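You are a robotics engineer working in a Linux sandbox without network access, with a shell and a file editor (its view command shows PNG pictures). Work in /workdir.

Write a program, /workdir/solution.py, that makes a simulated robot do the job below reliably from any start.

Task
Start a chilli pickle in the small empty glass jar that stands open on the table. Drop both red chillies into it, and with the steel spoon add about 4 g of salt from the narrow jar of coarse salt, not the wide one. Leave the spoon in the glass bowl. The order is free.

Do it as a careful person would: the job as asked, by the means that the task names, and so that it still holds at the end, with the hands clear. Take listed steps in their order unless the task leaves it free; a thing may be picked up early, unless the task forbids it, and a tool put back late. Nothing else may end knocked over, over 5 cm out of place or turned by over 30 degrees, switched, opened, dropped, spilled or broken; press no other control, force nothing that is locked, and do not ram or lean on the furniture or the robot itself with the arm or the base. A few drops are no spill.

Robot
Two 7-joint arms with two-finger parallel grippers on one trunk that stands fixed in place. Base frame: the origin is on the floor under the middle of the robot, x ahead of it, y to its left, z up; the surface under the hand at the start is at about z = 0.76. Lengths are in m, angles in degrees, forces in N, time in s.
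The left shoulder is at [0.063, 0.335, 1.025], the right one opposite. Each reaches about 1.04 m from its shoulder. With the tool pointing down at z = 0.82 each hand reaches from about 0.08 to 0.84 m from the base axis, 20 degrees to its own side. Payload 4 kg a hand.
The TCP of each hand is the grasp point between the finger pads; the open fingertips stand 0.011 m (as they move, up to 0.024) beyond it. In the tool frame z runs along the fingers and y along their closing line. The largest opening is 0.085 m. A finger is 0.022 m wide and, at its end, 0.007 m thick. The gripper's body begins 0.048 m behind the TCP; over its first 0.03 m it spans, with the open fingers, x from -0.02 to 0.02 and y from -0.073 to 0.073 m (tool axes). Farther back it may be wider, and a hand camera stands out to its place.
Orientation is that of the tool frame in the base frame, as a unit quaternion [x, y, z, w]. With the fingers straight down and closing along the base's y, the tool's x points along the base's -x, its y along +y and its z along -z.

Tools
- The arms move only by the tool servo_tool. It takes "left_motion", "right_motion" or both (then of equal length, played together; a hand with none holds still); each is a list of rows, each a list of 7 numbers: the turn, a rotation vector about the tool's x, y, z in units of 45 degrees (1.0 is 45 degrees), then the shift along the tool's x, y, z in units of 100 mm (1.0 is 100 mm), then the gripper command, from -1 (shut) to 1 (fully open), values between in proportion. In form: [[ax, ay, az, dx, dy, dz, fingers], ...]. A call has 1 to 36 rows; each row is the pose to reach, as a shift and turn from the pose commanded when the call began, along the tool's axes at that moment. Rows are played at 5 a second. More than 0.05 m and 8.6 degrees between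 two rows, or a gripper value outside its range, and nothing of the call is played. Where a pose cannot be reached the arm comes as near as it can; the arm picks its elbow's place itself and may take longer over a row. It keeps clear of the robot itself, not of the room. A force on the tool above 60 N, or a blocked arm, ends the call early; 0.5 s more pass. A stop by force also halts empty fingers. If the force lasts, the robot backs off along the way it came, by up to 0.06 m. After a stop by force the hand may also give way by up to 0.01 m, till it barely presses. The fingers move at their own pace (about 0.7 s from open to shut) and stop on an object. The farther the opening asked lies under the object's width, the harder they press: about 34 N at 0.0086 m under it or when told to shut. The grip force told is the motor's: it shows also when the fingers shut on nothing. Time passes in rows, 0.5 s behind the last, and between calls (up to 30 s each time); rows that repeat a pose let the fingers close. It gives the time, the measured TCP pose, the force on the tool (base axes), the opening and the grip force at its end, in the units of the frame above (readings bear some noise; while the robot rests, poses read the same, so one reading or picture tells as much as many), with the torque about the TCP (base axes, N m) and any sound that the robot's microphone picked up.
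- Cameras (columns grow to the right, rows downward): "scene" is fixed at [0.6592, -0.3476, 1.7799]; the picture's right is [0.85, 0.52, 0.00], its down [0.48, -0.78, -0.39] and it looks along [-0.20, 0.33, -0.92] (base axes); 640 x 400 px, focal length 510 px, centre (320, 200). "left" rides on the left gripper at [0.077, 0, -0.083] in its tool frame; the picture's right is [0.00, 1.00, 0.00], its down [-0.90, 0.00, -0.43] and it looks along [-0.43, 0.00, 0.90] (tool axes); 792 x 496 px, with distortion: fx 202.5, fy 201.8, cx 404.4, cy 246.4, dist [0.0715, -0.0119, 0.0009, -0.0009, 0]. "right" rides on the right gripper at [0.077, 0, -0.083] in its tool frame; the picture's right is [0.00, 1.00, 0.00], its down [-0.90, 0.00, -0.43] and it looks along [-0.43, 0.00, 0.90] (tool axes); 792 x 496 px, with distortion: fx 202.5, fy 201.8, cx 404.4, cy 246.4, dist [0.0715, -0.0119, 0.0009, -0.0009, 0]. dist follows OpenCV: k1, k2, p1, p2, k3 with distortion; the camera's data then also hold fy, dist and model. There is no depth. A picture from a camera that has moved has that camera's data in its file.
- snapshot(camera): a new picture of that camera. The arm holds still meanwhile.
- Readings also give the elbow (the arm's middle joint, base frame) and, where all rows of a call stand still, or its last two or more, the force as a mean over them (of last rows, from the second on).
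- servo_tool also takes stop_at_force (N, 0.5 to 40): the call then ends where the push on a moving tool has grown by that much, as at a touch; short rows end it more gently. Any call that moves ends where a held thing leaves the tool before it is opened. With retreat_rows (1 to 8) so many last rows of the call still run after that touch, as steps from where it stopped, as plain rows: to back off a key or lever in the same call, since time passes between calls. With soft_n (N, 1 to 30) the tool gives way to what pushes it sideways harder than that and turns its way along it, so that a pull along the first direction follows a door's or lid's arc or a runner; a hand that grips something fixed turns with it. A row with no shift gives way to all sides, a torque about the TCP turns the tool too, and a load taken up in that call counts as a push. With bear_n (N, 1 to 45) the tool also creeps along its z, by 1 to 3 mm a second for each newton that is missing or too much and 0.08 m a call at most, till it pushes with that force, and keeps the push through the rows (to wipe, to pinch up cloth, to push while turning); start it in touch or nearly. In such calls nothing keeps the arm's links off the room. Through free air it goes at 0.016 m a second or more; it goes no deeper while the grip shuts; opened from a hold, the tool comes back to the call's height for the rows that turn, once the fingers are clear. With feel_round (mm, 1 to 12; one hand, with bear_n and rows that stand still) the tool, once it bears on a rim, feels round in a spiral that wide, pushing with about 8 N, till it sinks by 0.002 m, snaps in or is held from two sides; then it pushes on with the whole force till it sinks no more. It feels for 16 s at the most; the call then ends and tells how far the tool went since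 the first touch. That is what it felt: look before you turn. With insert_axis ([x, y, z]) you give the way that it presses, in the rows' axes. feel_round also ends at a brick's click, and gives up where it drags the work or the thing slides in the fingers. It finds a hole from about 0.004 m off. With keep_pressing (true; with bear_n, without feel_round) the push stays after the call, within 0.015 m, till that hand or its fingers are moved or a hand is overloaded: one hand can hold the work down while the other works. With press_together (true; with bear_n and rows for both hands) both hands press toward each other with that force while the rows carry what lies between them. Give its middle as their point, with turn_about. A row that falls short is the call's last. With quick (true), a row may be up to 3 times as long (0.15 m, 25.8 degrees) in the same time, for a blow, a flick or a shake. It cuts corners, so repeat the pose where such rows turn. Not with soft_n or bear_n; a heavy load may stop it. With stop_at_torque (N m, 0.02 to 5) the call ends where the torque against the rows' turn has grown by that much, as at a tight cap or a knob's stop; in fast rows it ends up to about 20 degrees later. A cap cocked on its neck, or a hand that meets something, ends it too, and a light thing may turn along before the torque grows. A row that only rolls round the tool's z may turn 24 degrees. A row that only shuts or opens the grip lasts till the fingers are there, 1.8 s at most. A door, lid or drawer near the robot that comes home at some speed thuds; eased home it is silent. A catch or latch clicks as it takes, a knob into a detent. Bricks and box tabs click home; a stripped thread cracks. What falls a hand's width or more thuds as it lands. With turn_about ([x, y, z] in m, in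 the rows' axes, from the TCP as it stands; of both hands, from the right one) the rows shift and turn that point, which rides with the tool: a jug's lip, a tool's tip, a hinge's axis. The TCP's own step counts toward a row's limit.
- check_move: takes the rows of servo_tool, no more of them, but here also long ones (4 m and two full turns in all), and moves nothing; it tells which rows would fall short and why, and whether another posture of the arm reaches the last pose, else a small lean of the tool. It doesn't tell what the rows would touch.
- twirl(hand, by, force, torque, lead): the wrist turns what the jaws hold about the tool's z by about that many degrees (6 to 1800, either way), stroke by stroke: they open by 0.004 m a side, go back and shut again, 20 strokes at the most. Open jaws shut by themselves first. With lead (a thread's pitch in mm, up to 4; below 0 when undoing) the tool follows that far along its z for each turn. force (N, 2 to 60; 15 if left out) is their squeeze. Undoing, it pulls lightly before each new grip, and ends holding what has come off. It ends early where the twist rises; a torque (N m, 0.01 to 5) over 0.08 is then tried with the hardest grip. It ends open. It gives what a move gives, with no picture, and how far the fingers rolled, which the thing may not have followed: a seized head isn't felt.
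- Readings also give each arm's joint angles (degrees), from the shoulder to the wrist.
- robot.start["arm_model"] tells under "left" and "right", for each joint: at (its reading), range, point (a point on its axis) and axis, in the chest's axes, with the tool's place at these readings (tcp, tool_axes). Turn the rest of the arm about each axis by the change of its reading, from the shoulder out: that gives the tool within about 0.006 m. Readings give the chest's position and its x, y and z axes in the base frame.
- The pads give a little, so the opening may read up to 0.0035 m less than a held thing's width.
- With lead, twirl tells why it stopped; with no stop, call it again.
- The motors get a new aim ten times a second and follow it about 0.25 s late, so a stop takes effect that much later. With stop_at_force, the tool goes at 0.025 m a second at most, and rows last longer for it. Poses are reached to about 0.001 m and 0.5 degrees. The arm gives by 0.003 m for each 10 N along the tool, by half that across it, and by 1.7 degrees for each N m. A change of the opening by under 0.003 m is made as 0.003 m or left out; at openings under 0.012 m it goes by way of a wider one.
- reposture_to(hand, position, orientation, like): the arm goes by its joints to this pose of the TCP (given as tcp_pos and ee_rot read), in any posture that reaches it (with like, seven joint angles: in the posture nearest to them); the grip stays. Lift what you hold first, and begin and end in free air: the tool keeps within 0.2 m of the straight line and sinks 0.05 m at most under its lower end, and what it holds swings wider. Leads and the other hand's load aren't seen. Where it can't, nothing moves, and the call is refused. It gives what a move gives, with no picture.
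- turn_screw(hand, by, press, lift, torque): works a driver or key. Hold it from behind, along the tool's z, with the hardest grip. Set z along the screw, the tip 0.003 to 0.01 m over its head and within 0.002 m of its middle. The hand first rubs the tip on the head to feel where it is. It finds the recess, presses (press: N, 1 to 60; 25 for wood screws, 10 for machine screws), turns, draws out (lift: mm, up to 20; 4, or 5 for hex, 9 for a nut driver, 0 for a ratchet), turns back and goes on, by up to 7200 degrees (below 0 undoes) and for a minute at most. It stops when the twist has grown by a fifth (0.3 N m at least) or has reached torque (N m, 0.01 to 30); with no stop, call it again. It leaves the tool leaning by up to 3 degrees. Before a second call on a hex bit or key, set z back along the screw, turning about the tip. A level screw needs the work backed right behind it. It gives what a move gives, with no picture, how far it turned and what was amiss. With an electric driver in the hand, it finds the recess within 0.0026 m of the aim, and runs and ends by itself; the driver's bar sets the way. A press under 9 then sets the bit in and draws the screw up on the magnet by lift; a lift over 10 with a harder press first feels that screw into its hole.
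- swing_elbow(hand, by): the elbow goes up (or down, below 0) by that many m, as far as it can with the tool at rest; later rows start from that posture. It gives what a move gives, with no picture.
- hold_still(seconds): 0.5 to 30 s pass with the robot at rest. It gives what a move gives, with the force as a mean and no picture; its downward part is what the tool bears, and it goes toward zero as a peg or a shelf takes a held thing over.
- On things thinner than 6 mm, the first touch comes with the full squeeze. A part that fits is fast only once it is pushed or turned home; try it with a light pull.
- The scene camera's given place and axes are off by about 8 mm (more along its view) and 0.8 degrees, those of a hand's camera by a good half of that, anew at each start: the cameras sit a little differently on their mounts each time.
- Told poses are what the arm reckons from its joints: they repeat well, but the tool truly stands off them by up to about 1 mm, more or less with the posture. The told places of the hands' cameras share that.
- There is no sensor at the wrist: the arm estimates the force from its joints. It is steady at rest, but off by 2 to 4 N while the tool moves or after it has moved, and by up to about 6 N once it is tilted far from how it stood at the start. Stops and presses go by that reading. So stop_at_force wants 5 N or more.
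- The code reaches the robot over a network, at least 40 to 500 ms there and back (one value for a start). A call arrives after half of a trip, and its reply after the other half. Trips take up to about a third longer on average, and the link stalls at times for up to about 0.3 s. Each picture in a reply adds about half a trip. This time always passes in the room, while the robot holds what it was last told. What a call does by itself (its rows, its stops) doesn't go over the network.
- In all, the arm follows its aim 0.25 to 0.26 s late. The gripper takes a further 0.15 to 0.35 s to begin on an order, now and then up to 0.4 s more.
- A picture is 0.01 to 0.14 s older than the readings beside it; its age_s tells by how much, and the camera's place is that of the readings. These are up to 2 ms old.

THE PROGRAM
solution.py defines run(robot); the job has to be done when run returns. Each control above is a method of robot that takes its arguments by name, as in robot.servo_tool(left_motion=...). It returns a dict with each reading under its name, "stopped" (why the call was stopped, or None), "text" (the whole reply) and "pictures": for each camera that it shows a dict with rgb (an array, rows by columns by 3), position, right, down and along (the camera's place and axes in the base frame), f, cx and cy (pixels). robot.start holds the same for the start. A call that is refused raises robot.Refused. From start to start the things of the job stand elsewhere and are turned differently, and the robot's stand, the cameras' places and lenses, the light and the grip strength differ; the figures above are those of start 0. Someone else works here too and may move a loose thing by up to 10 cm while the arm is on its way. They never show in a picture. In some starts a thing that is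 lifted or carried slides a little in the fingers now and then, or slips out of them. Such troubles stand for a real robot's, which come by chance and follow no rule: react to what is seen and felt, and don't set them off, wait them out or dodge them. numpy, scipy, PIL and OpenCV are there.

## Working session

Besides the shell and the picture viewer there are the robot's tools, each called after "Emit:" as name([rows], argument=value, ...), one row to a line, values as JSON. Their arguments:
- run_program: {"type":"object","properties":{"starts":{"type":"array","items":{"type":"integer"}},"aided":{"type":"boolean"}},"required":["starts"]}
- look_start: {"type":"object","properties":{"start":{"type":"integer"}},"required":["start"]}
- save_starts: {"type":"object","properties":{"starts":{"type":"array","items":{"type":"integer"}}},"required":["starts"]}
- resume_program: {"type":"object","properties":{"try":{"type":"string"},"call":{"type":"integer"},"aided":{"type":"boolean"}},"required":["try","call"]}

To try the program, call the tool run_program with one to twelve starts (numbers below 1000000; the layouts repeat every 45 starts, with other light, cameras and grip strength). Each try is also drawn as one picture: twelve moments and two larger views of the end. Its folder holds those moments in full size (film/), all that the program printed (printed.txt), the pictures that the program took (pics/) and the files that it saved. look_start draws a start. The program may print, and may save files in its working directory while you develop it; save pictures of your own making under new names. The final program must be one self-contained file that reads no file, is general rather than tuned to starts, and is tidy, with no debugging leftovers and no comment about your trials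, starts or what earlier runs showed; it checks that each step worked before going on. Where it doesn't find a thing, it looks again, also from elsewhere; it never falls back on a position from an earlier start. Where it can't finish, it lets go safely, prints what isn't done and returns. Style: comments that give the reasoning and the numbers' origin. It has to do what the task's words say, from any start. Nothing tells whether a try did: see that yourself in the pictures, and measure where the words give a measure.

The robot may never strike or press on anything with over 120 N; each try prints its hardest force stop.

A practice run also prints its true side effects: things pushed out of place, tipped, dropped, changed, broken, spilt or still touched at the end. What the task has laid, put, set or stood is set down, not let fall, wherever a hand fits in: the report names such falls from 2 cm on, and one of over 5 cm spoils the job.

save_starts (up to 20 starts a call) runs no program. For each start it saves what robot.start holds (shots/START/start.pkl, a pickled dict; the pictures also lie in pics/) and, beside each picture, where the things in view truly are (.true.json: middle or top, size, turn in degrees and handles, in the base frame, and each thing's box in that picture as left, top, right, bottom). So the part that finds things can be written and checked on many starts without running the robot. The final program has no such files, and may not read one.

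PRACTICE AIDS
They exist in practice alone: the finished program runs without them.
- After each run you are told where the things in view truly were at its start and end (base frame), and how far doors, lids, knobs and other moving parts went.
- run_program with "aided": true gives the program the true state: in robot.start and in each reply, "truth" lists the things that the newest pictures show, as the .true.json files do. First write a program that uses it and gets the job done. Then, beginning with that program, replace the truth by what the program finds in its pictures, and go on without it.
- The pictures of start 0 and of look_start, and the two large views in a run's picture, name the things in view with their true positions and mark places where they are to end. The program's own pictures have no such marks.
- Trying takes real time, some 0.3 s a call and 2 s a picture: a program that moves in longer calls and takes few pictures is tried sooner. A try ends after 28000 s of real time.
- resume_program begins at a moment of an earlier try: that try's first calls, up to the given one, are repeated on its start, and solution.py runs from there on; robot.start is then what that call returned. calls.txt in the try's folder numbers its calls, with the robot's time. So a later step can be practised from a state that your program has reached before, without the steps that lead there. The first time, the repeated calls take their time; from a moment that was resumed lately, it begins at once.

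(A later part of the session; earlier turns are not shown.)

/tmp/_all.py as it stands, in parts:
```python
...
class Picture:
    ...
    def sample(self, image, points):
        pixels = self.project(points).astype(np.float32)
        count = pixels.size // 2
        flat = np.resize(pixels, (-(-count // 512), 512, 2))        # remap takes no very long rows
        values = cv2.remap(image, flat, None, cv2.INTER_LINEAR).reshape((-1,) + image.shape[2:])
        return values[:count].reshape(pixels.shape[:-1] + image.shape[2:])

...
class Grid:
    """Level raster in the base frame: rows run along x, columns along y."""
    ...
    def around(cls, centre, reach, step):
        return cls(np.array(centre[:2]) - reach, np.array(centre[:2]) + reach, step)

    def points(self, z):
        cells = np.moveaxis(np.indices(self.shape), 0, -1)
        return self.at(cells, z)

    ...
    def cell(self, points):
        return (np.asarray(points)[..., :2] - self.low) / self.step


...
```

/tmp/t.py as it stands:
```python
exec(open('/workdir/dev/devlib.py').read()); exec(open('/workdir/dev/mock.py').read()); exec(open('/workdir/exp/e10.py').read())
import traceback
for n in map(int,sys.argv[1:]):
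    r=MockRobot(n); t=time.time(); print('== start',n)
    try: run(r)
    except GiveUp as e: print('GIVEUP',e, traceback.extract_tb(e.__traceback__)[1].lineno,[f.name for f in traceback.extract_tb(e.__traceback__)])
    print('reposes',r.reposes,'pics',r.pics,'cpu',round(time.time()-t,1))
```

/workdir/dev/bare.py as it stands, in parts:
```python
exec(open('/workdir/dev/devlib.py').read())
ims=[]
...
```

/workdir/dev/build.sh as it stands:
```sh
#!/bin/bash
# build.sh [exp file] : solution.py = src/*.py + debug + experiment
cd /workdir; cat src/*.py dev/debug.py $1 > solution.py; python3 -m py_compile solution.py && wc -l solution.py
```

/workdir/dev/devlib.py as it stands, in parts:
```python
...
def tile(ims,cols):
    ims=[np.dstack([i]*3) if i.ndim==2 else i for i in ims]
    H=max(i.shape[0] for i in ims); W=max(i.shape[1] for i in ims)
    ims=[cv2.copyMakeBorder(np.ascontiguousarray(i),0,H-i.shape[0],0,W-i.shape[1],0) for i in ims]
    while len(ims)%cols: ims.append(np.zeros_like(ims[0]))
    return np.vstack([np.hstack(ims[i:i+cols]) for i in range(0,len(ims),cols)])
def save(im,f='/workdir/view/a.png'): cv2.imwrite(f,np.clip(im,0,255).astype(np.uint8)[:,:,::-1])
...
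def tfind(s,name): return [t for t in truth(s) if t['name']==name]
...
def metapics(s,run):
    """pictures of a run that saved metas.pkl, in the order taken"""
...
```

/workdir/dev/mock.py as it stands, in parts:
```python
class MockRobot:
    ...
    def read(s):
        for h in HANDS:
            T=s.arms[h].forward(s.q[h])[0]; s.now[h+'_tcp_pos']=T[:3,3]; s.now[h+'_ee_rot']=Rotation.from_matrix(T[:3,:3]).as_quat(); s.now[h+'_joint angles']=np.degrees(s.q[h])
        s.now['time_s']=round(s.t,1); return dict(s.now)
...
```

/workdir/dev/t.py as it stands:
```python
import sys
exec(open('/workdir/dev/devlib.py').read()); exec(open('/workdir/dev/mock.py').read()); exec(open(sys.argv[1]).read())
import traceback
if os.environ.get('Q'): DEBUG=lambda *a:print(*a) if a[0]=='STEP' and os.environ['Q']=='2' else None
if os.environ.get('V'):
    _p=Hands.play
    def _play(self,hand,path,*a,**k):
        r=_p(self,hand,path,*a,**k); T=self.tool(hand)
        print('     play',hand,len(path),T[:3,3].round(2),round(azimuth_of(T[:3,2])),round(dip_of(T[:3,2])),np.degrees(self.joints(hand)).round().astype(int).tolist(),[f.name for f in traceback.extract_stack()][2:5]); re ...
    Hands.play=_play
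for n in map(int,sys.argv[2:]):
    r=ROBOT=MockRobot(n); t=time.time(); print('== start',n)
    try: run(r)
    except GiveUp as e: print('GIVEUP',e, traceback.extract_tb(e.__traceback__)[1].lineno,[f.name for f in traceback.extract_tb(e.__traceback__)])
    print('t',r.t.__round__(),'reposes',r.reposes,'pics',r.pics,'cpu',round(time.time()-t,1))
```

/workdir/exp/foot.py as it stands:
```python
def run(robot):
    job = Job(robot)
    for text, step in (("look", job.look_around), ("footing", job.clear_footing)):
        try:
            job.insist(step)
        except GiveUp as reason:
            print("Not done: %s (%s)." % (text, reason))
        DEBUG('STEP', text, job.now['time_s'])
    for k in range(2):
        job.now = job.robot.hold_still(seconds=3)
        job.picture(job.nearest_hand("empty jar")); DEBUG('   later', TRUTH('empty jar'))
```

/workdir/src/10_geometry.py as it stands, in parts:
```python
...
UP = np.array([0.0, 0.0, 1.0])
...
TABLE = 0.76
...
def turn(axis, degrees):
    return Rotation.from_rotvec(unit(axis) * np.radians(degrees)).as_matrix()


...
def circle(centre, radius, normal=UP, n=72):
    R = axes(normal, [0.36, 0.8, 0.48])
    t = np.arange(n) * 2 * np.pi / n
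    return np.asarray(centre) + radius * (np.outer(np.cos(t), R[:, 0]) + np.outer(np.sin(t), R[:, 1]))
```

```bash
cd /workdir && cat >> dev/mock.py <<'EOF'

_K=np.array([(666,163),(723,247),(619,258),(603,310),(624,297),(828,410),(710,428),(595,425),(633,460),(597,474),(495,472),(499,508),(503,533),(640,578),(430,195),(410,270),(458,266)],float)
_K=np.column_stack([(_K[:,1]-400)/2000+0.3-.148,(_K[:,0]-600)/2000-0.2+.007,0*_K[:,0]])
def litter_round_jar(p,rim):
    b=tfind(ROBOT.n,'glass bowl')[0]; R=turn(UP,b['yaw']+90); G=_K@R.T+[*b['centre'][:2],rim[2]]
    board=np.array([[x,y,0] for x in np.arange(.12,.35,.005) for y in np.arange(-.4,-.255,.005)])@R.T+[*b['centre'][:2],rim[2]]
    ROBOT.looked=getattr(ROBOT,'looked',0)+1
    if ROBOT.looked>1: G=G[np.linalg.norm(G-rim,axis=1)>0.04]
    return G,board
EOF
python3 dev/t.py exp/foot.py 23 5 17 20 18 13 4 21 2>&1 | grep -v "pic \|elbow"
```

```text
== start 23
STEP look 17.0
   grains [[-121.0, 19.0], [-79.0, 48.0], [-73.0, -4.0], [-47.0, -12.0], [-53.0, -2.0], [3.0, 100.0], [12.0, 41.0], [10.0, -17.0], [28.0, 3.0], [35.0, -16.0], [34.0, -66.0], [52.0, -64.0], [64.0, -62.0], [87.0, 6.0], [-105.0, -99.0], [-67.0, -109.0], [-69.0, -85.0]] []
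   spot [-0.034  0.04   0.   ] 0.057 0.045 0.1
   grasp right empty jar 0.0066 0.0 [0.0, 0.0, 0.0] 31.2
   set None [0.0, 0.0, 0.0] [-0.03411243  0.03968275 -0.00022091]
   truth []
   slid None [0.0, 0.0, 0.0] [0.0, 0.0, 0.0] [-0.00007235 -0.00028309 -0.00015203]
   grains [[-120.0, 19.0], [-78.0, 48.0], [-73.0, -4.0], [-47.0, -12.0], [-53.0, -2.0], [3.0, 100.0], [12.0, 41.0], [34.0, -66.0], [52.0, -64.0], [65.0, -62.0], [87.0, 6.0], [-104.0, -99.0], [-67.0, -109.0], [-69.0, -85.0]] []
STEP footing 48.7
   later []
   later []
t 57 reposes 0 pics 17 cpu 1.2
== start 5
STEP look 16.2
   grains [[-149.0, 21.0], [-107.0, 49.0], [-101.0, -3.0], [-75.0, -11.0], [-82.0, 0.0], [-25.0, 102.0], [-16.0, 43.0], [-18.0, -15.0], [-0.0, 5.0], [7.0, -14.0], [6.0, -65.0], [24.0, -63.0], [36.0, -61.0], [59.0, 8.0], [-133.0, -97.0], [-95.0, -107.0], [-97.0, -83.0]] []
   spot [0.03  0.044 0.   ] 0.053 0.046 0.1
   grasp right empty jar 0.0066 0.0 [0.0, 0.0, 0.0] 30.6
   set None [0.0, 0.0, 0.0] [0.03075121 0.04406364 0.00171136]
   truth []
   slid None [0.0, 0.0, 0.0] [0.0, 0.0, 0.0] [0.00075089 0.00006394 0.00163066]
   grains [[-149.0, 21.0], [-107.0, 49.0], [-102.0, -3.0], [-76.0, -11.0], [-82.0, -0.0], [-26.0, 102.0], [-17.0, 43.0], [5.0, -65.0], [23.0, -63.0], [36.0, -61.0], [58.0, 8.0], [-133.0, -97.0], [-96.0, -107.0], [-98.0, -83.0]] []
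STEP footing 48.1
   later []
   later []
t 57 reposes 0 pics 17 cpu 2.1
== start 17
STEP look 16.6
   grains [[-139.0, -23.0], [-97.0, 5.0], [-91.0, -46.0], [-65.0, -55.0], [-72.0, -44.0], [-15.0, 58.0], [-6.0, -1.0], [-8.0, -59.0], [10.0, -39.0], [17.0, -58.0], [16.0, -108.0], [34.0, -106.0], [46.0, -104.0], [69.0, -36.0], [-123.0, -141.0], [-85.0, -151.0], [-87.0, -127.0]] []
   spot [0.04 0.   0.  ] 0.04 0.046 0.118
   grasp left empty jar 0.0066 0.1 [0.0, 0.0, 0.0] 31.0
   set None [0.0, 0.0, 0.0] [0.04106974 0.00059905 0.00055762]
   truth []
   slid None [0.0, 0.0, 0.0] [0.0, 0.0, 0.0] [0.00106985 0.00051668 0.00051831]
   grains [[-140.0, -24.0], [-98.0, 5.0], [-92.0, -47.0], [-66.0, -55.0], [-73.0, -45.0], [-16.0, 57.0], [-9.0, -59.0], [9.0, -40.0], [16.0, -58.0], [15.0, -109.0], [33.0, -107.0], [45.0, -105.0], [68.0, -37.0], [-124.0, -142.0], [-86.0, -152.0], [-88.0, -128.0]] []
STEP footing 47.9
   later []
   later []
t 56 reposes 0 pics 17 cpu 1.2
== start 20
STEP look 17.2
   grains [[-111.0, 29.0], [-68.0, 57.0], [-63.0, 5.0], [-37.0, -3.0], [-43.0, 8.0], [13.0, 110.0], [22.0, 51.0], [20.0, -7.0], [38.0, 12.0], [45.0, -6.0], [44.0, -57.0], [62.0, -55.0], [75.0, -53.0], [97.0, 16.0], [-95.0, -89.0], [-57.0, -99.0], [-59.0, -75.0]] []
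   spot [-0.024  0.05   0.   ] 0.06 0.045 0.096
   grasp left empty jar 0.0066 0.0 [0.0, 0.0, 0.0] 31.8
   set None [0.0, 0.0, 0.0] [-0.02353148  0.0500564  -0.00013134]
   truth []
   slid None [0.0, 0.0, 0.0] [0.0, 0.0, 0.0] [ 0.00050533  0.0000741  -0.00010006]
   grains [[-111.0, 29.0], [-69.0, 57.0], [-63.0, 5.0], [-44.0, 8.0], [13.0, 110.0], [22.0, 51.0], [45.0, -6.0], [44.0, -57.0], [62.0, -55.0], [74.0, -53.0], [97.0, 16.0], [-95.0, -89.0], [-57.0, -99.0], [-59.0, -75.0]] []
STEP footing 49.5
   later []
   later []
t 58 reposes 0 pics 17 cpu 1.2
== start 18
STEP look 16.6
   grains [[-95.0, -80.0], [-86.0, -31.0], [-45.0, -63.0], [-21.0, -51.0], [-33.0, -48.0], [-65.0, 64.0], [-17.0, 29.0], [23.0, -13.0], [21.0, 13.0], [39.0, 5.0], [75.0, -32.0], [86.0, -18.0], [93.0, -7.0], [61.0, 57.0], [-0.0, -153.0], [33.0, -133.0], [15.0, -118.0]] []
   spot [-0.048 -0.004  0.   ] 0.053 0.045 0.103
   grasp left empty jar 0.0066 0.1 [0.0, 0.0, 0.0] 31.4
   set None [0.0, 0.0, 0.0] [-0.04767446 -0.00387606  0.00000174]
   truth []
   slid None [0.0, 0.0, 0.0] [0.0, 0.0, 0.0] [0.00032765 0.00009797 0.00000697]
   grains [[-95.0, -81.0], [-86.0, -31.0], [-45.0, -64.0], [-21.0, -51.0], [-33.0, -48.0], [-65.0, 64.0], [74.0, -32.0], [86.0, -18.0], [93.0, -7.0], [60.0, 57.0], [-1.0, -153.0], [33.0, -133.0], [14.0, -118.0]] []
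STEP footing 48.7
   later []
   later []
t 57 reposes 0 pics 17 cpu 1.6
== start 13
STEP look 16.6
   grains [[-207.0, -17.0], [-164.0, 11.0], [-159.0, -40.0], [-133.0, -48.0], [-139.0, -38.0], [-83.0, 64.0], [-74.0, 5.0], [-76.0, -53.0], [-58.0, -33.0], [-51.0, -52.0], [-52.0, -102.0], [-34.0, -100.0], [-21.0, -98.0], [1.0, -30.0], [-190.0, -135.0], [-153.0, -145.0], [-155.0, -121.0]] []
   spot [0.    0.016 0.   ] 0.016 0.046 0.122
   grasp left empty jar 0.0066 0.1 [0.0, 0.0, 0.0] 31.2
   set None [0.0, 0.0, 0.0] [-0.00098689  0.01550898 -0.00124764]
   truth []
   slid None [0.0, 0.0, 0.0] [0.0, 0.0, 0.0] [-0.00100834 -0.00049099 -0.00126918]
   grains [[-206.0, -16.0], [-164.0, 12.0], [-158.0, -40.0], [-132.0, -48.0], [-139.0, -37.0], [-82.0, 65.0], [-73.0, 6.0], [-75.0, -52.0], [-57.0, -33.0], [-50.0, -51.0], [-51.0, -102.0], [-33.0, -100.0], [-21.0, -98.0], [-190.0, -134.0], [-152.0, -144.0], [-154.0, -120.0]] []
STEP footing 46.7
   later []
   later []
t 55 reposes 0 pics 17 cpu 1.2
== start 4
STEP look 16.6
   grains [[7.0, 13.0], [49.0, 41.0], [55.0, -10.0], [81.0, -19.0], [75.0, -8.0], [131.0, 94.0], [140.0, 35.0], [138.0, -23.0], [156.0, -3.0], [163.0, -22.0], [162.0, -72.0], [180.0, -70.0], [192.0, -68.0], [215.0, -0.0], [23.0, -105.0], [61.0, -115.0], [59.0, -91.0]] []
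   spot [-0.02  -0.024  0.   ] 0.031 0.046 0.108
   grasp left empty jar 0.0066 0.1 [0.0, 0.0, 0.0] 31.4
   set None [0.0, 0.0, 0.0] [-0.02007075 -0.02438465 -0.00000884]
   truth []
   slid None [0.0, 0.0, 0.0] [0.0, 0.0, 0.0] [-0.00007293 -0.00038285 -0.00003359]
   grains [[50.0, 42.0], [55.0, -10.0], [81.0, -18.0], [75.0, -8.0], [131.0, 94.0], [140.0, 35.0], [139.0, -22.0], [156.0, -3.0], [163.0, -21.0], [162.0, -72.0], [180.0, -70.0], [193.0, -68.0], [215.0, 0.0], [24.0, -105.0], [61.0, -115.0], [59.0, -91.0]] []
STEP footing 47.7
   later []
   later []
t 56 reposes 0 pics 17 cpu 1.9
== start 21
STEP look 16.8
   grains [[37.0, 232.0], [79.0, 260.0], [85.0, 208.0], [111.0, 200.0], [104.0, 211.0], [161.0, 313.0], [170.0, 254.0], [168.0, 196.0], [186.0, 216.0], [193.0, 197.0], [192.0, 146.0], [210.0, 148.0], [222.0, 150.0], [245.0, 219.0], [53.0, 114.0], [91.0, 104.0], [89.0, 128.0]] []
STEP footing 24.2
   later []
   later []
t 33 reposes 0 pics 10 cpu 0.7
```

```bash
cd /workdir && dev/build.sh exp/foot.py
```

```text
2135 solution.py
```

Emit:
run_program(starts=[23,5,4,18], aided=true)

```text
start 23: the program ran to its end; ended at 80 s after 42 calls; force stops 0; side effects: none; picture: runs/022_start23/film.png
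truly, at the start (base frame, m): chilli middle [0.425, -0.104, 0.763], turned -167.0 degrees; empty jar middle [0.792, -0.021, 0.819], turned 154.0 degrees; chilli middle [0.289, -0.267, 0.764], turned 60.0 degrees; spoon middle [0.683, 0.16, 0.8], turned 13.0 degrees; salt jar middle [0.965, 0.308, 0.821], turned -42.0 degrees; glass bowl middle [0.638, 0.158, 0.787], turned -90.0 degrees; candle middle [0.49, 0.165, 0.782], turned -90.0 degrees; ginger slice middle [0.504, 0.047, 0.773], turned -170.0 degrees; chilli middle [0.509, -0.203, 0.764], turned -90.0 degrees; turmeric slice middle [0.497, -0.114, 0.767], turned 50.0 degrees; ginger slice middle [0.502, 0.048, 0.768], turned -90.0 degrees; turmeric slice middle [0.519, -0.097, 0.773], turned -170.0 degrees; turmeric slice middle [0.526, -0.122, 0.769], turned -20.0 degrees; blue saucer middle [0.515, -0.105, 0.769], turned -90.0 degrees; chilli middle [0.509, -0.273, 0.763], turned -95.0 degrees; turmeric slice middle [0.517, -0.1, 0.768], turned -90.0 degrees
truly, at the end (base frame, m): chilli middle [0.425, -0.104, 0.763], turned -167.0 degrees; empty jar middle [0.838, -0.013, 0.82], turned 136.0 degrees; chilli middle [0.289, -0.267, 0.764], turned 60.0 degrees; spoon middle [0.683, 0.16, 0.8], turned 13.0 degrees; salt jar middle [0.965, 0.308, 0.821], turned -42.0 degrees; glass bowl middle [0.638, 0.158, 0.787], turned -90.0 degrees; red pepper spike middle [0.745, -0.2, 0.77], turned -90.0 degrees; turmeric end middle [0.928, -0.055, 0.765], turned -90.0 degrees; leafy twig middle [0.634, 0.082, 0.766], turned -90.0 degrees; chopping board middle [0.887, -0.173, 0.764], turned -92.0 degrees; chopstick middle [0.893, -0.186, 0.77], turned -128.0 degrees; chopstick middle [0.85, -0.215, 0.77],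 turned -131.0 degrees; steel bowl middle [0.83, 0.445, 0.815], turned -90.0 degrees; ginger slice middle [0.527, 0.009, 0.767], turned 50.0 degrees; ginger slice middle [0.533, 0.04, 0.768], turned 120.0 degrees; turmeric slice middle [0.519, -0.097, 0.773], turned -170.0 degrees

start 5: the program ran to its end; ended at 89 s after 57 calls; force stops 0; side effects: new jar does not stay where it was left; picture: runs/022_start5/film.png
truly, at the start (base frame, m): chilli middle [0.331, -0.124, 0.763], turned -177.0 degrees; empty jar middle [0.87, -0.073, 0.819], turned 153.0 degrees; chilli middle [0.391, -0.39, 0.764], turned -154.0 degrees; spoon middle [0.733, 0.11, 0.8], turned 13.0 degrees; salt jar middle [0.818, 0.228, 0.821], turned 152.0 degrees; glass bowl middle [0.688, 0.108, 0.787], turned -90.0 degrees; candle middle [0.54, 0.115, 0.782], turned -90.0 degrees; ginger slice middle [0.554, -0.002, 0.773], turned -170.0 degrees; ginger slice middle [0.552, -0.002, 0.768], turned -90.0 degrees; lemon wedge middle [0.571, 0.332, 0.77], turned -85.0 degrees; ginger slice middle [0.549, -0.031, 0.768], turned -20.0 degrees; white saucer middle [0.565, -0.02, 0.769], turned -90.0 degrees; ginger slice middle [0.583, -0.01, 0.768], turned 120.0 degrees; lemon wedge middle [0.602, 0.331, 0.771], turned -88.0 degrees; ginger slice middle [0.577, -0.041, 0.767], turned 50.0 degrees; lemon wedge middle [0.572, 0.377, 0.77], turned -98.0 degrees
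truly, at the end (base frame, m): chilli middle [0.331, -0.124, 0.763], turned -177.0 degrees; empty jar middle [0.821, -0.039, 0.82], turned 131.0 degrees; chilli middle [0.391, -0.39, 0.764], turned -154.0 degrees; spoon middle [0.733, 0.11, 0.8], turned 13.0 degrees; salt jar middle [0.818, 0.228, 0.821], turned 152.0 degrees; glass bowl middle [0.688, 0.108, 0.787], turned -90.0 degrees; turmeric end middle [0.978, -0.105, 0.765], turned -90.0 degrees; red pepper spike middle [0.795, -0.249, 0.77], turned -90.0 degrees; chopping board middle [0.937, -0.222, 0.764], turned -92.0 degrees; steel bowl middle [0.88, 0.395, 0.815], turned -90.0 degrees; chopstick middle [0.943, -0.236, 0.77], turned -128.0 degrees; clay cup middle [0.775, 0.405, 0.78], turned -90.0 degrees; chopstick middle [0.9, -0.265, 0.77], turned -131.0 degrees; lemon wedge middle [0.632, 0.332, 0.77], turned -100.0 degrees; leafy twig middle [0.684, 0.032, 0.766], turned -90.0 degrees; green pepper spike middle [1.022, -0.24, 0.774], turned -90.0 degrees

start 4: the program ran to its end; ended at 52 s after 21 calls; force stops 0; side effects: none; picture: runs/022_start4/film.png
truly, at the start (base frame, m): chilli middle [0.252, -0.004, 0.763], turned 149.0 degrees; empty jar middle [0.664, 0.085, 0.819], turned 146.0 degrees; chilli middle [0.261, -0.267, 0.764], turned -72.0 degrees; spoon middle [0.683, 0.26, 0.8], turned 13.0 degrees; salt jar middle [0.982, 0.264, 0.821], turned -75.0 degrees; glass bowl middle [0.638, 0.258, 0.787], turned -90.0 degrees; candle middle [0.49, 0.265, 0.782], turned -90.0 degrees; chilli middle [0.509, -0.103, 0.764], turned -90.0 degrees; turmeric slice middle [0.497, -0.014, 0.767], turned 50.0 degrees; ginger slice middle [0.504, 0.147, 0.773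], turned -170.0 degrees; turmeric slice middle [0.519, 0.003, 0.773], turned -170.0 degrees; ginger slice middle [0.502, 0.148, 0.768], turned -90.0 degrees; turmeric slice middle [0.526, -0.022, 0.769], turned -20.0 degrees; chilli middle [0.509, -0.173, 0.763], turned -95.0 degrees; turmeric slice middle [0.502, 0.02, 0.768], turned 120.0 degrees; blue saucer middle [0.515, -0.005, 0.769], turned -90.0 degrees
truly, at the end (base frame, m): chilli middle [0.252, -0.004, 0.763], turned 149.0 degrees; empty jar middle [0.664, 0.085, 0.819], turned 146.0 degrees; chilli middle [0.261, -0.267, 0.764], turned -72.0 degrees; spoon middle [0.683, 0.26, 0.8], turned 13.0 degrees; salt jar middle [0.982, 0.264, 0.821], turned -75.0 degrees; glass bowl middle [0.638, 0.258, 0.787], turned -90.0 degrees; leafy twig middle [0.634, 0.182, 0.766], turned -90.0 degrees; ginger slice middle [0.527, 0.109, 0.767], turned 50.0 degrees; ginger slice middle [0.533, 0.14, 0.768], turned 120.0 degrees; white saucer middle [0.515, 0.13, 0.769], turned -90.0 degrees; ginger slice middle [0.504, 0.147, 0.773], turned -170.0 degrees; ginger slice middle [0.499, 0.119, 0.768], turned -20.0 degrees; ginger slice middle [0.502, 0.148, 0.768], turned -90.0 degrees; turmeric slice middle [0.502, 0.02, 0.768], turned 120.0 degrees; blue saucer middle [0.515, -0.005, 0.769], turned -90.0 degrees; red pepper spike middle [0.745, -0.1, 0.77], turned -90.0 degrees

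start 18: the program ran to its end; ended at 79 s after 59 calls; force stops 0; side effects: none; picture: runs/022_start18/film.png
truly, at the start (base frame, m): chilli middle [0.618, -0.205, 0.763], turned -62.0 degrees; empty jar middle [0.996, 0.13, 0.819], turned -10.0 degrees; chilli middle [0.835, -0.459, 0.764], turned 97.0 degrees; spoon middle [0.794, 0.172, 0.8], turned 58.0 degrees; salt jar middle [1.008, 0.481, 0.821], turned 98.0 degrees; glass bowl middle [0.764, 0.139, 0.787], turned -45.0 degrees; lemon wedge middle [0.491, 0.247, 0.77], turned -53.0 degrees; lemon wedge middle [0.523, 0.214, 0.77], turned -40.0 degrees; lemon wedge middle [0.511, 0.271, 0.771], turned -46.0 degrees; lemon wedge middle [0.545, 0.236, 0.771], turned -43.0 degrees; steel plate middle [0.52, 0.244, 0.77], turned -45.0 degrees; lemon wedge middle [0.531, 0.291, 0.77], turned -38.0 degrees; lemon wedge middle [0.566, 0.257, 0.77], turned -55.0 degrees
truly, at the end (base frame, m): chilli middle [0.618, -0.205, 0.763], turned -62.0 degrees; empty jar middle [1.019, 0.145, 0.819], turned -4.0 degrees; chilli middle [0.835, -0.459, 0.764], turned 97.0 degrees; spoon middle [0.794, 0.172, 0.8], turned 58.0 degrees; salt jar middle [1.008, 0.481, 0.821], turned 98.0 degrees; glass bowl middle [0.764, 0.139, 0.787], turned -45.0 degrees; turmeric end middle [1.119, 0.193, 0.765], turned -45.0 degrees; leafy twig middle [0.814, 0.082, 0.766], turned -45.0 degrees; red pepper spike middle [1.092, -0.038, 0.77], turned -45.0 degrees; ginger slice middle [0.764, -0.058, 0.768], turned 25.0 degrees; chopping board middle [1.173, 0.081, 0.764], turned -47.0 degrees; ginger slice middle [0.747, -0.034, 0.773], turned -125.0 degrees; ginger slice middle [0.745, -0.035, 0.768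], turned -45.0 degrees; white saucer middle [0.767, -0.039, 0.769], turned -45.0 degrees; turmeric slice middle [0.835, -0.125, 0.768], turned 165.0 degrees; chopstick middle [1.187, 0.076, 0.77], turned -83.0 degrees
```

```bash
cd /workdir; for s in 23 5 4 18; do echo == $s; cat runs/022_start$s/printed.txt; grep -v "pic \|elbow" runs/022_start$s/log.txt | cut -c1-330; done
```

```text
== 23
salt jar [0.9653 0.3084 0.8835] 0.47
glass bowl [0.639  0.158  0.8114] 0.5
empty jar [ 0.7926 -0.0211  0.878 ] 0.57
   cand [ 0.283 -0.265  0.766] len 0.068 w 0.0107 str 2.31
   cand [ 0.424 -0.105  0.766] len 0.060 w 0.0085 str 2.55
   cand [ 0.735 -0.22   0.766] len 0.040 w 0.0058 str 1.75
   spoon [5.7153 6.9366 0.0579 0.001 ] 0.47
STEP look 17.6
   check empty jar [ 0.793 -0.021  0.878] [0.0004 0.0002 0.    ] 0.79 dip 67 [[0.792, -0.021, 0.819]]
   grains [[-127.0, -139.0], [-121.0, 19.0], [-103.0, -100.0], [-78.0, 49.0], [-75.0, -34.0], [-73.0, -4.0], [-67.0, -86.0], [-65.0, -109.0], [-52.0, -1.0], [-45.0, -12.0], [-34.0, -169.0], [-26.0, -162.0], [-23.0, -158.0], [4.0, 102.0], [10.0, -16.0], [12.0, 39.0], [29.0, 4.0], [36.0, -66.0], [53.0, -64.0], [85.0, 6.0]] [[0.792
   spot [-0.034  0.04   0.   ] 0.057 0.045 0.104
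   check empty jar [ 0.7929 -0.0215  0.878 ] [-0.0001 -0.0006  0.    ] 0.74 dip 77 [[0.792, -0.021, 0.819]]
   grasp right empty jar 0.0057 21.2 [-2.3, -0.7, -0.8] 48.0
   set None [-2.7, -0.8, -2.9] [-0.03400183  0.04029705 -0.00024874]
   truth [[0.758, 0.018, 0.82]]
   slid None [-2.2, -0.2, -2.1] [-0.06, -0.33, -0.01] [0.00059817 0.00069705 0.00045126]
   check empty jar [ 0.785  -0.0243  0.878 ] [-0.0085 -0.003  -0.0006] 0.74 dip 67 [[0.783, -0.027, 0.82]]
   check empty jar [ 0.7838 -0.0243  0.878 ] [-0.0012  0.      0.    ] 0.7 dip 70 [[0.784, -0.022, 0.82]]
   grains [[-118.0, -136.0], [-112.0, 23.0], [-94.0, -96.0], [-69.0, 52.0], [-66.0, -31.0], [-64.0, -0.0], [-58.0, -82.0], [-56.0, -105.0], [-42.0, -4.0], [-40.0, -10.0], [-24.0, -168.0], [-17.0, -159.0], [-8.0, -153.0], [13.0, 105.0], [40.0, -39.0], [60.0, -58.0], [62.0, -59.0], [92.0, 8.0], [170.0, 157.0]] [[0.815, -0.034, 0.8
STEP footing 67.8
   later [[0.822, -0.026, 0.82]]
   later [[0.836, -0.016, 0.82]]
== 5
salt jar [0.8176 0.2278 0.8835] 0.55
glass bowl [0.6886 0.1073 0.8114] 0.47
empty jar [ 0.871  -0.0737  0.878 ] 0.55
   cand [ 0.332 -0.128  0.766] len 0.070 w 0.0129 str 2.51
   cand [ 0.397 -0.393  0.766] len 0.064 w 0.0113 str 2.61
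   spoon [6.4386 7.2294 0.059  0.0006] 0.52
STEP look 16.2
   check empty jar [ 0.87   -0.0737  0.878 ] [-0.0011  0.      0.    ] 0.76 dip 67 [[0.87, -0.073, 0.819]]
   grains [[-148.0, 22.0], [-131.0, -98.0], [-106.0, 51.0], [-102.0, -32.0], [-100.0, -2.0], [-95.0, -83.0], [-93.0, -107.0], [-80.0, 1.0], [-74.0, -10.0], [-60.0, -158.0], [-24.0, 104.0], [-20.0, 61.0], [-17.0, -14.0], [-14.0, 42.0], [1.0, 6.0], [8.0, -64.0], [9.0, -13.0], [26.0, -62.0], [55.0, 8.0], [159.0, -170.0], [169.0, -1
   spot [0.032 0.048 0.   ] 0.058 0.047 0.102
   check empty jar [ 0.8709 -0.0743  0.878 ] [ 0.0009 -0.0006  0.    ] 0.72 dip 79 [[0.87, -0.073, 0.819]]
   grasp right empty jar 0.0055 20.4 [2.5, 1.2, 0.5] 44.6
   set None [0.6, 0.4, -2.6] [0.03094588 0.04885564 0.00095126]
   truth [[0.902, -0.026, 0.82]]
   slid None [2.2, 0.5, -1.4] [0.22, 0.05, 0.05] [-0.00065412  0.00115564  0.00055126]
   check empty jar [ 0.8816 -0.0618  0.878 ] [ 0.0112  0.0115 -0.0007] 0.52 dip 67 [[0.882, -0.059, 0.82]]
   check empty jar [ 0.8826 -0.0529  0.878 ] [0.001  0.0088 0.    ] 0.74 dip 62 [[0.881, -0.054, 0.819]]
   check empty jar [ 0.8801 -0.0555  0.878 ] [-0.0025 -0.0026  0.    ] 0.74 dip 60 [[0.879, -0.055, 0.819]]
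   grains [[-159.0, 4.0], [-141.0, -116.0], [-117.0, 33.0], [-112.0, -50.0], [-111.0, -20.0], [-105.0, -101.0], [-103.0, -125.0], [-90.0, -17.0], [-85.0, -28.0], [-56.0, -170.0], [-47.0, -29.0], [-46.0, -27.0], [-34.0, 86.0], [-12.0, -52.0], [-6.0, 34.0], [-2.0, -82.0], [16.0, -80.0]] [[0.873, -0.042, 0.819]]
   spot [ 0.008 -0.01   0.   ] 0.013 0.046 0.084
   check empty jar [ 0.8277 -0.1079  0.878 ] [-0.0524 -0.0524  0.    ] -0.0 dip 79 [[0.855, -0.049, 0.82]]
   wider [ 0.8546 -0.0485  0.878 ] 0.59
   check empty jar [ 0.8581 -0.0441  0.878 ] [0.0035 0.0044 0.    ] 0.62 dip 77 [[0.857, -0.041, 0.819]]
   check empty jar [ 0.8576 -0.0456  0.878 ] [-0.0005 -0.0015  0.    ] 0.71 dip 67 [[0.857, -0.044, 0.82]]
   grains [[-136.0, -7.0], [-119.0, -126.0], [-94.0, 23.0], [-90.0, -60.0], [-88.0, -30.0], [-82.0, -112.0], [-80.0, -135.0], [-67.0, -27.0], [-62.0, -38.0], [-24.0, -39.0], [-24.0, -37.0], [-12.0, 75.0], [-7.0, -61.0], [-7.0, 7.0], [-8.0, 0.0], [-7.0, -1.0], [-7.0, 22.0], [-5.0, 24.0], [21.0, -92.0], [39.0, -90.0], [70.0, -20.0
   spot [0.04  0.016 0.   ] 0.044 0.046 0.105
   check empty jar [ 0.852  -0.0397  0.878 ] [-0.0056  0.0059  0.    ] 0.73 dip 78 [[0.851, -0.039, 0.82]]
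   check empty jar [ 0.8459 -0.0398  0.878 ] [-0.0062 -0.0001  0.    ] 0.67 dip 77 [[0.846, -0.04, 0.819]]
   check empty jar [ 0.846  -0.0414  0.878 ] [ 0.0002 -0.0015  0.    ] 0.65 dip 78 [[0.847, -0.039, 0.82]]
STEP footing 80.0
   later [[0.837, -0.047, 0.82]]
   later [[0.819, -0.036, 0.82]]
== 4
salt jar [0.9809 0.263  0.8835] 0.43
glass bowl [0.6385 0.2568 0.8114] 0.49
empty jar [0.6632 0.0846 0.878 ] 0.57
   cand [ 0.263 -0.261  0.766] len 0.065 w 0.0111 str 2.51
   cand [ 0.249 -0.008  0.766] len 0.069 w 0.0099 str 2.52
   spoon [6.8221 6.1348 0.0565 0.0004] 0.46
STEP look 18.2
   check empty jar [0.6636 0.0846 0.878 ] [0.0004 0.     0.    ] 0.79 dip 68 [[0.664, 0.085, 0.819]]
   grains [[-35.0, 148.0], [25.0, -106.0], [49.0, 42.0], [53.0, -10.0], [61.0, -92.0], [63.0, -115.0], [75.0, -7.0], [132.0, 95.0], [140.0, 35.0], [156.0, -3.0], [164.0, -73.0], [164.0, -21.0]] [[0.664, 0.085, 0.819]]
STEP footing 39.2
   later [[0.664, 0.085, 0.819]]
   later [[0.664, 0.085, 0.819]]
== 18
salt jar [1.0083 0.4823 0.8835] 0.27
glass bowl [0.7635 0.1382 0.8114] 0.55
empty jar [0.9961 0.1295 0.878 ] 0.54
   cand [ 0.618 -0.206  0.766] len 0.061 w 0.0127 str 2.75
   cand [0.628 0.45  0.766] len 0.045 w 0.0194 str 1.87
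   cand [ 0.833 -0.463  0.766] len 0.066 w 0.0169 str 2.50
   spoon [51.1813  6.4391  0.0583  0.0007] 0.48
STEP look 15.7
   check empty jar [0.9951 0.1287 0.878 ] [-0.001  -0.0007  0.    ] 0.76 dip 55 [[0.996, 0.13, 0.819]]
   grains [[-88.0, -29.0], [-67.0, 67.0], [-45.0, -62.0], [-33.0, -45.0], [-25.0, -84.0], [-21.0, -49.0], [0.0, -152.0], [16.0, -116.0], [21.0, 16.0], [23.0, -11.0], [35.0, -131.0], [73.0, -29.0], [101.0, -157.0]] [[0.996, 0.13, 0.819]]
   spot [-0.022  0.     0.   ] 0.022 0.046 0.064
   check empty jar [0.9979 0.1282 0.878 ] [ 0.0028 -0.0005  0.    ] 0.69 dip 71 [[0.996, 0.13, 0.819]]
   grasp left empty jar 0.0063 23.7 [2.2, -2.2, 1.7] 40.5
   set None [0.1, -2.4, 1.1] [-0.02457495 -0.0000857  -0.00069671]
   truth [[0.973, 0.127, 0.82]]
   slid None [-1.1, -1.9, -0.2] [0.02, 0.05, 0.14] [-0.00397495  0.0002143  -0.00079671]
   check empty jar [0.9941 0.1393 0.878 ] [-0.0007  0.0108  0.0004] 0.28 dip 55 [[1.012, 0.137, 0.82]]
   wider [1.0112 0.1365 0.878 ] 0.61
   check empty jar [1.0158 0.1396 0.878 ] [0.0046 0.0031 0.    ] 0.66 dip 51 [[1.015, 0.137, 0.82]]
   grains [[-108.0, -39.0], [-87.0, 57.0], [-76.0, -33.0], [-66.0, -73.0], [-53.0, -56.0], [-46.0, -96.0], [-42.0, -60.0], [-20.0, -162.0], [-13.0, -2.0], [-4.0, -127.0], [0.0, -9.0], [14.0, -142.0], [54.0, -38.0], [65.0, -25.0]] [[1.002, 0.141, 0.82]]
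   spot [0.018 0.034 0.   ] 0.038 0.046 0.064
   check empty jar [1.0073 0.1364 0.878 ] [-0.0085 -0.0032  0.    ] 0.62 dip 70 [[1.005, 0.14, 0.819]]
   check empty jar [1.0034 0.1388 0.878 ] [-0.0039  0.0024  0.    ] 0.7 dip 73 [[1.006, 0.139, 0.819]]
   check empty jar [1.0116 0.1386 0.878 ] [ 0.0082 -0.0002  0.    ] 0.62 dip 55 [[1.012, 0.137, 0.82]]
   check empty jar [1.0127 0.1326 0.878 ] [ 0.0012 -0.006   0.    ] 0.68 dip 53 [[1.012, 0.137, 0.82]]
   check empty jar [1.0158 0.1359 0.878 ] [0.003  0.0033 0.    ] 0.72 dip 52 [[1.013, 0.138, 0.82]]
   grains [[-107.0, -36.0], [-87.0, 60.0], [-66.0, -68.0], [-64.0, -71.0], [-64.0, -69.0], [-53.0, -53.0], [-46.0, -92.0], [-42.0, -57.0], [-20.0, -159.0], [-4.0, -123.0], [-5.0, -9.0], [-2.0, 50.0], [14.0, -138.0], [36.0, 30.0], [37.0, 28.0], [53.0, -35.0], [64.0, -22.0], [65.0, -23.0]] [[1.013, 0.129, 0.819]]
   spot [-0.038  0.022  0.   ] 0.049 0.045 0.055
   LATE left 0.0044 0.4 69.2
   check empty jar [1.0046 0.1335 0.878 ] [-0.0112 -0.0024  0.    ] 0.21 dip 70 [[1.0, 0.127, 0.819]]
   wider [1.0024 0.1192 0.878 ] 0.69
   check empty jar [1.0019 0.1254 0.878 ] [-0.0006  0.0062  0.    ] 0.69 dip 74 [[1.001, 0.125, 0.82]]
   check empty jar [1.0017 0.1211 0.878 ] [-0.0001 -0.0042  0.    ] 0.66 dip 74 [[1.002, 0.124, 0.819]]
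STEP footing 70.3
   later [[1.011, 0.127, 0.82]]
   later [[1.019, 0.146, 0.82]]
```

```bash
cd /workdir; cat > /tmp/sv4.py <<'EOF'
exec(open('/workdir/dev/devlib.py').read())
ims=[]
for a in sys.argv[1:]:
    r,s=a.split(':'); s=int(s)
    P=metapics(s,r)
    c=P[6].m['places']['empty jar']
    g=Grid.around(c,0.1,0.0005); pts=g.points(TABLE)
    def tr(p): return next((np.array(t['centre']) for t in p.m['truth'] or [] if t['name']=='empty jar'),None)
    k=[p.k for p in P if p.tag=='clean']
    L=[P[9],P[k[0]+1],P[k[0]+2],[p for p in P[k[0]:] if p.tag=='down'][2]] if k else P[6:10]
    for p in L:
        im=p.sample(p.rgb,pts).astype(np.float32); im=np.clip(im*220/np.percentile(im,98),0,255).astype(np.uint8).copy()
        cv2.circle(im,(200,200),80,(0,255,0),1)
        if tr(p) is not None: cv2.circle(im,tuple(int(v) for v in g.cell(tr(p))[::-1]),80,(0,255,255),1)
        cv2.putText(im,'%s k%d t%.1f'%(a,p.k,p.m['time']),(5,20),0,0.5,(255,255,0),1); ims.append(im)
save(tile(ims,4))
EOF
python3 /tmp/sv4.py 022:23 022:5 022:18 022:4
```

```text
(no output)
```

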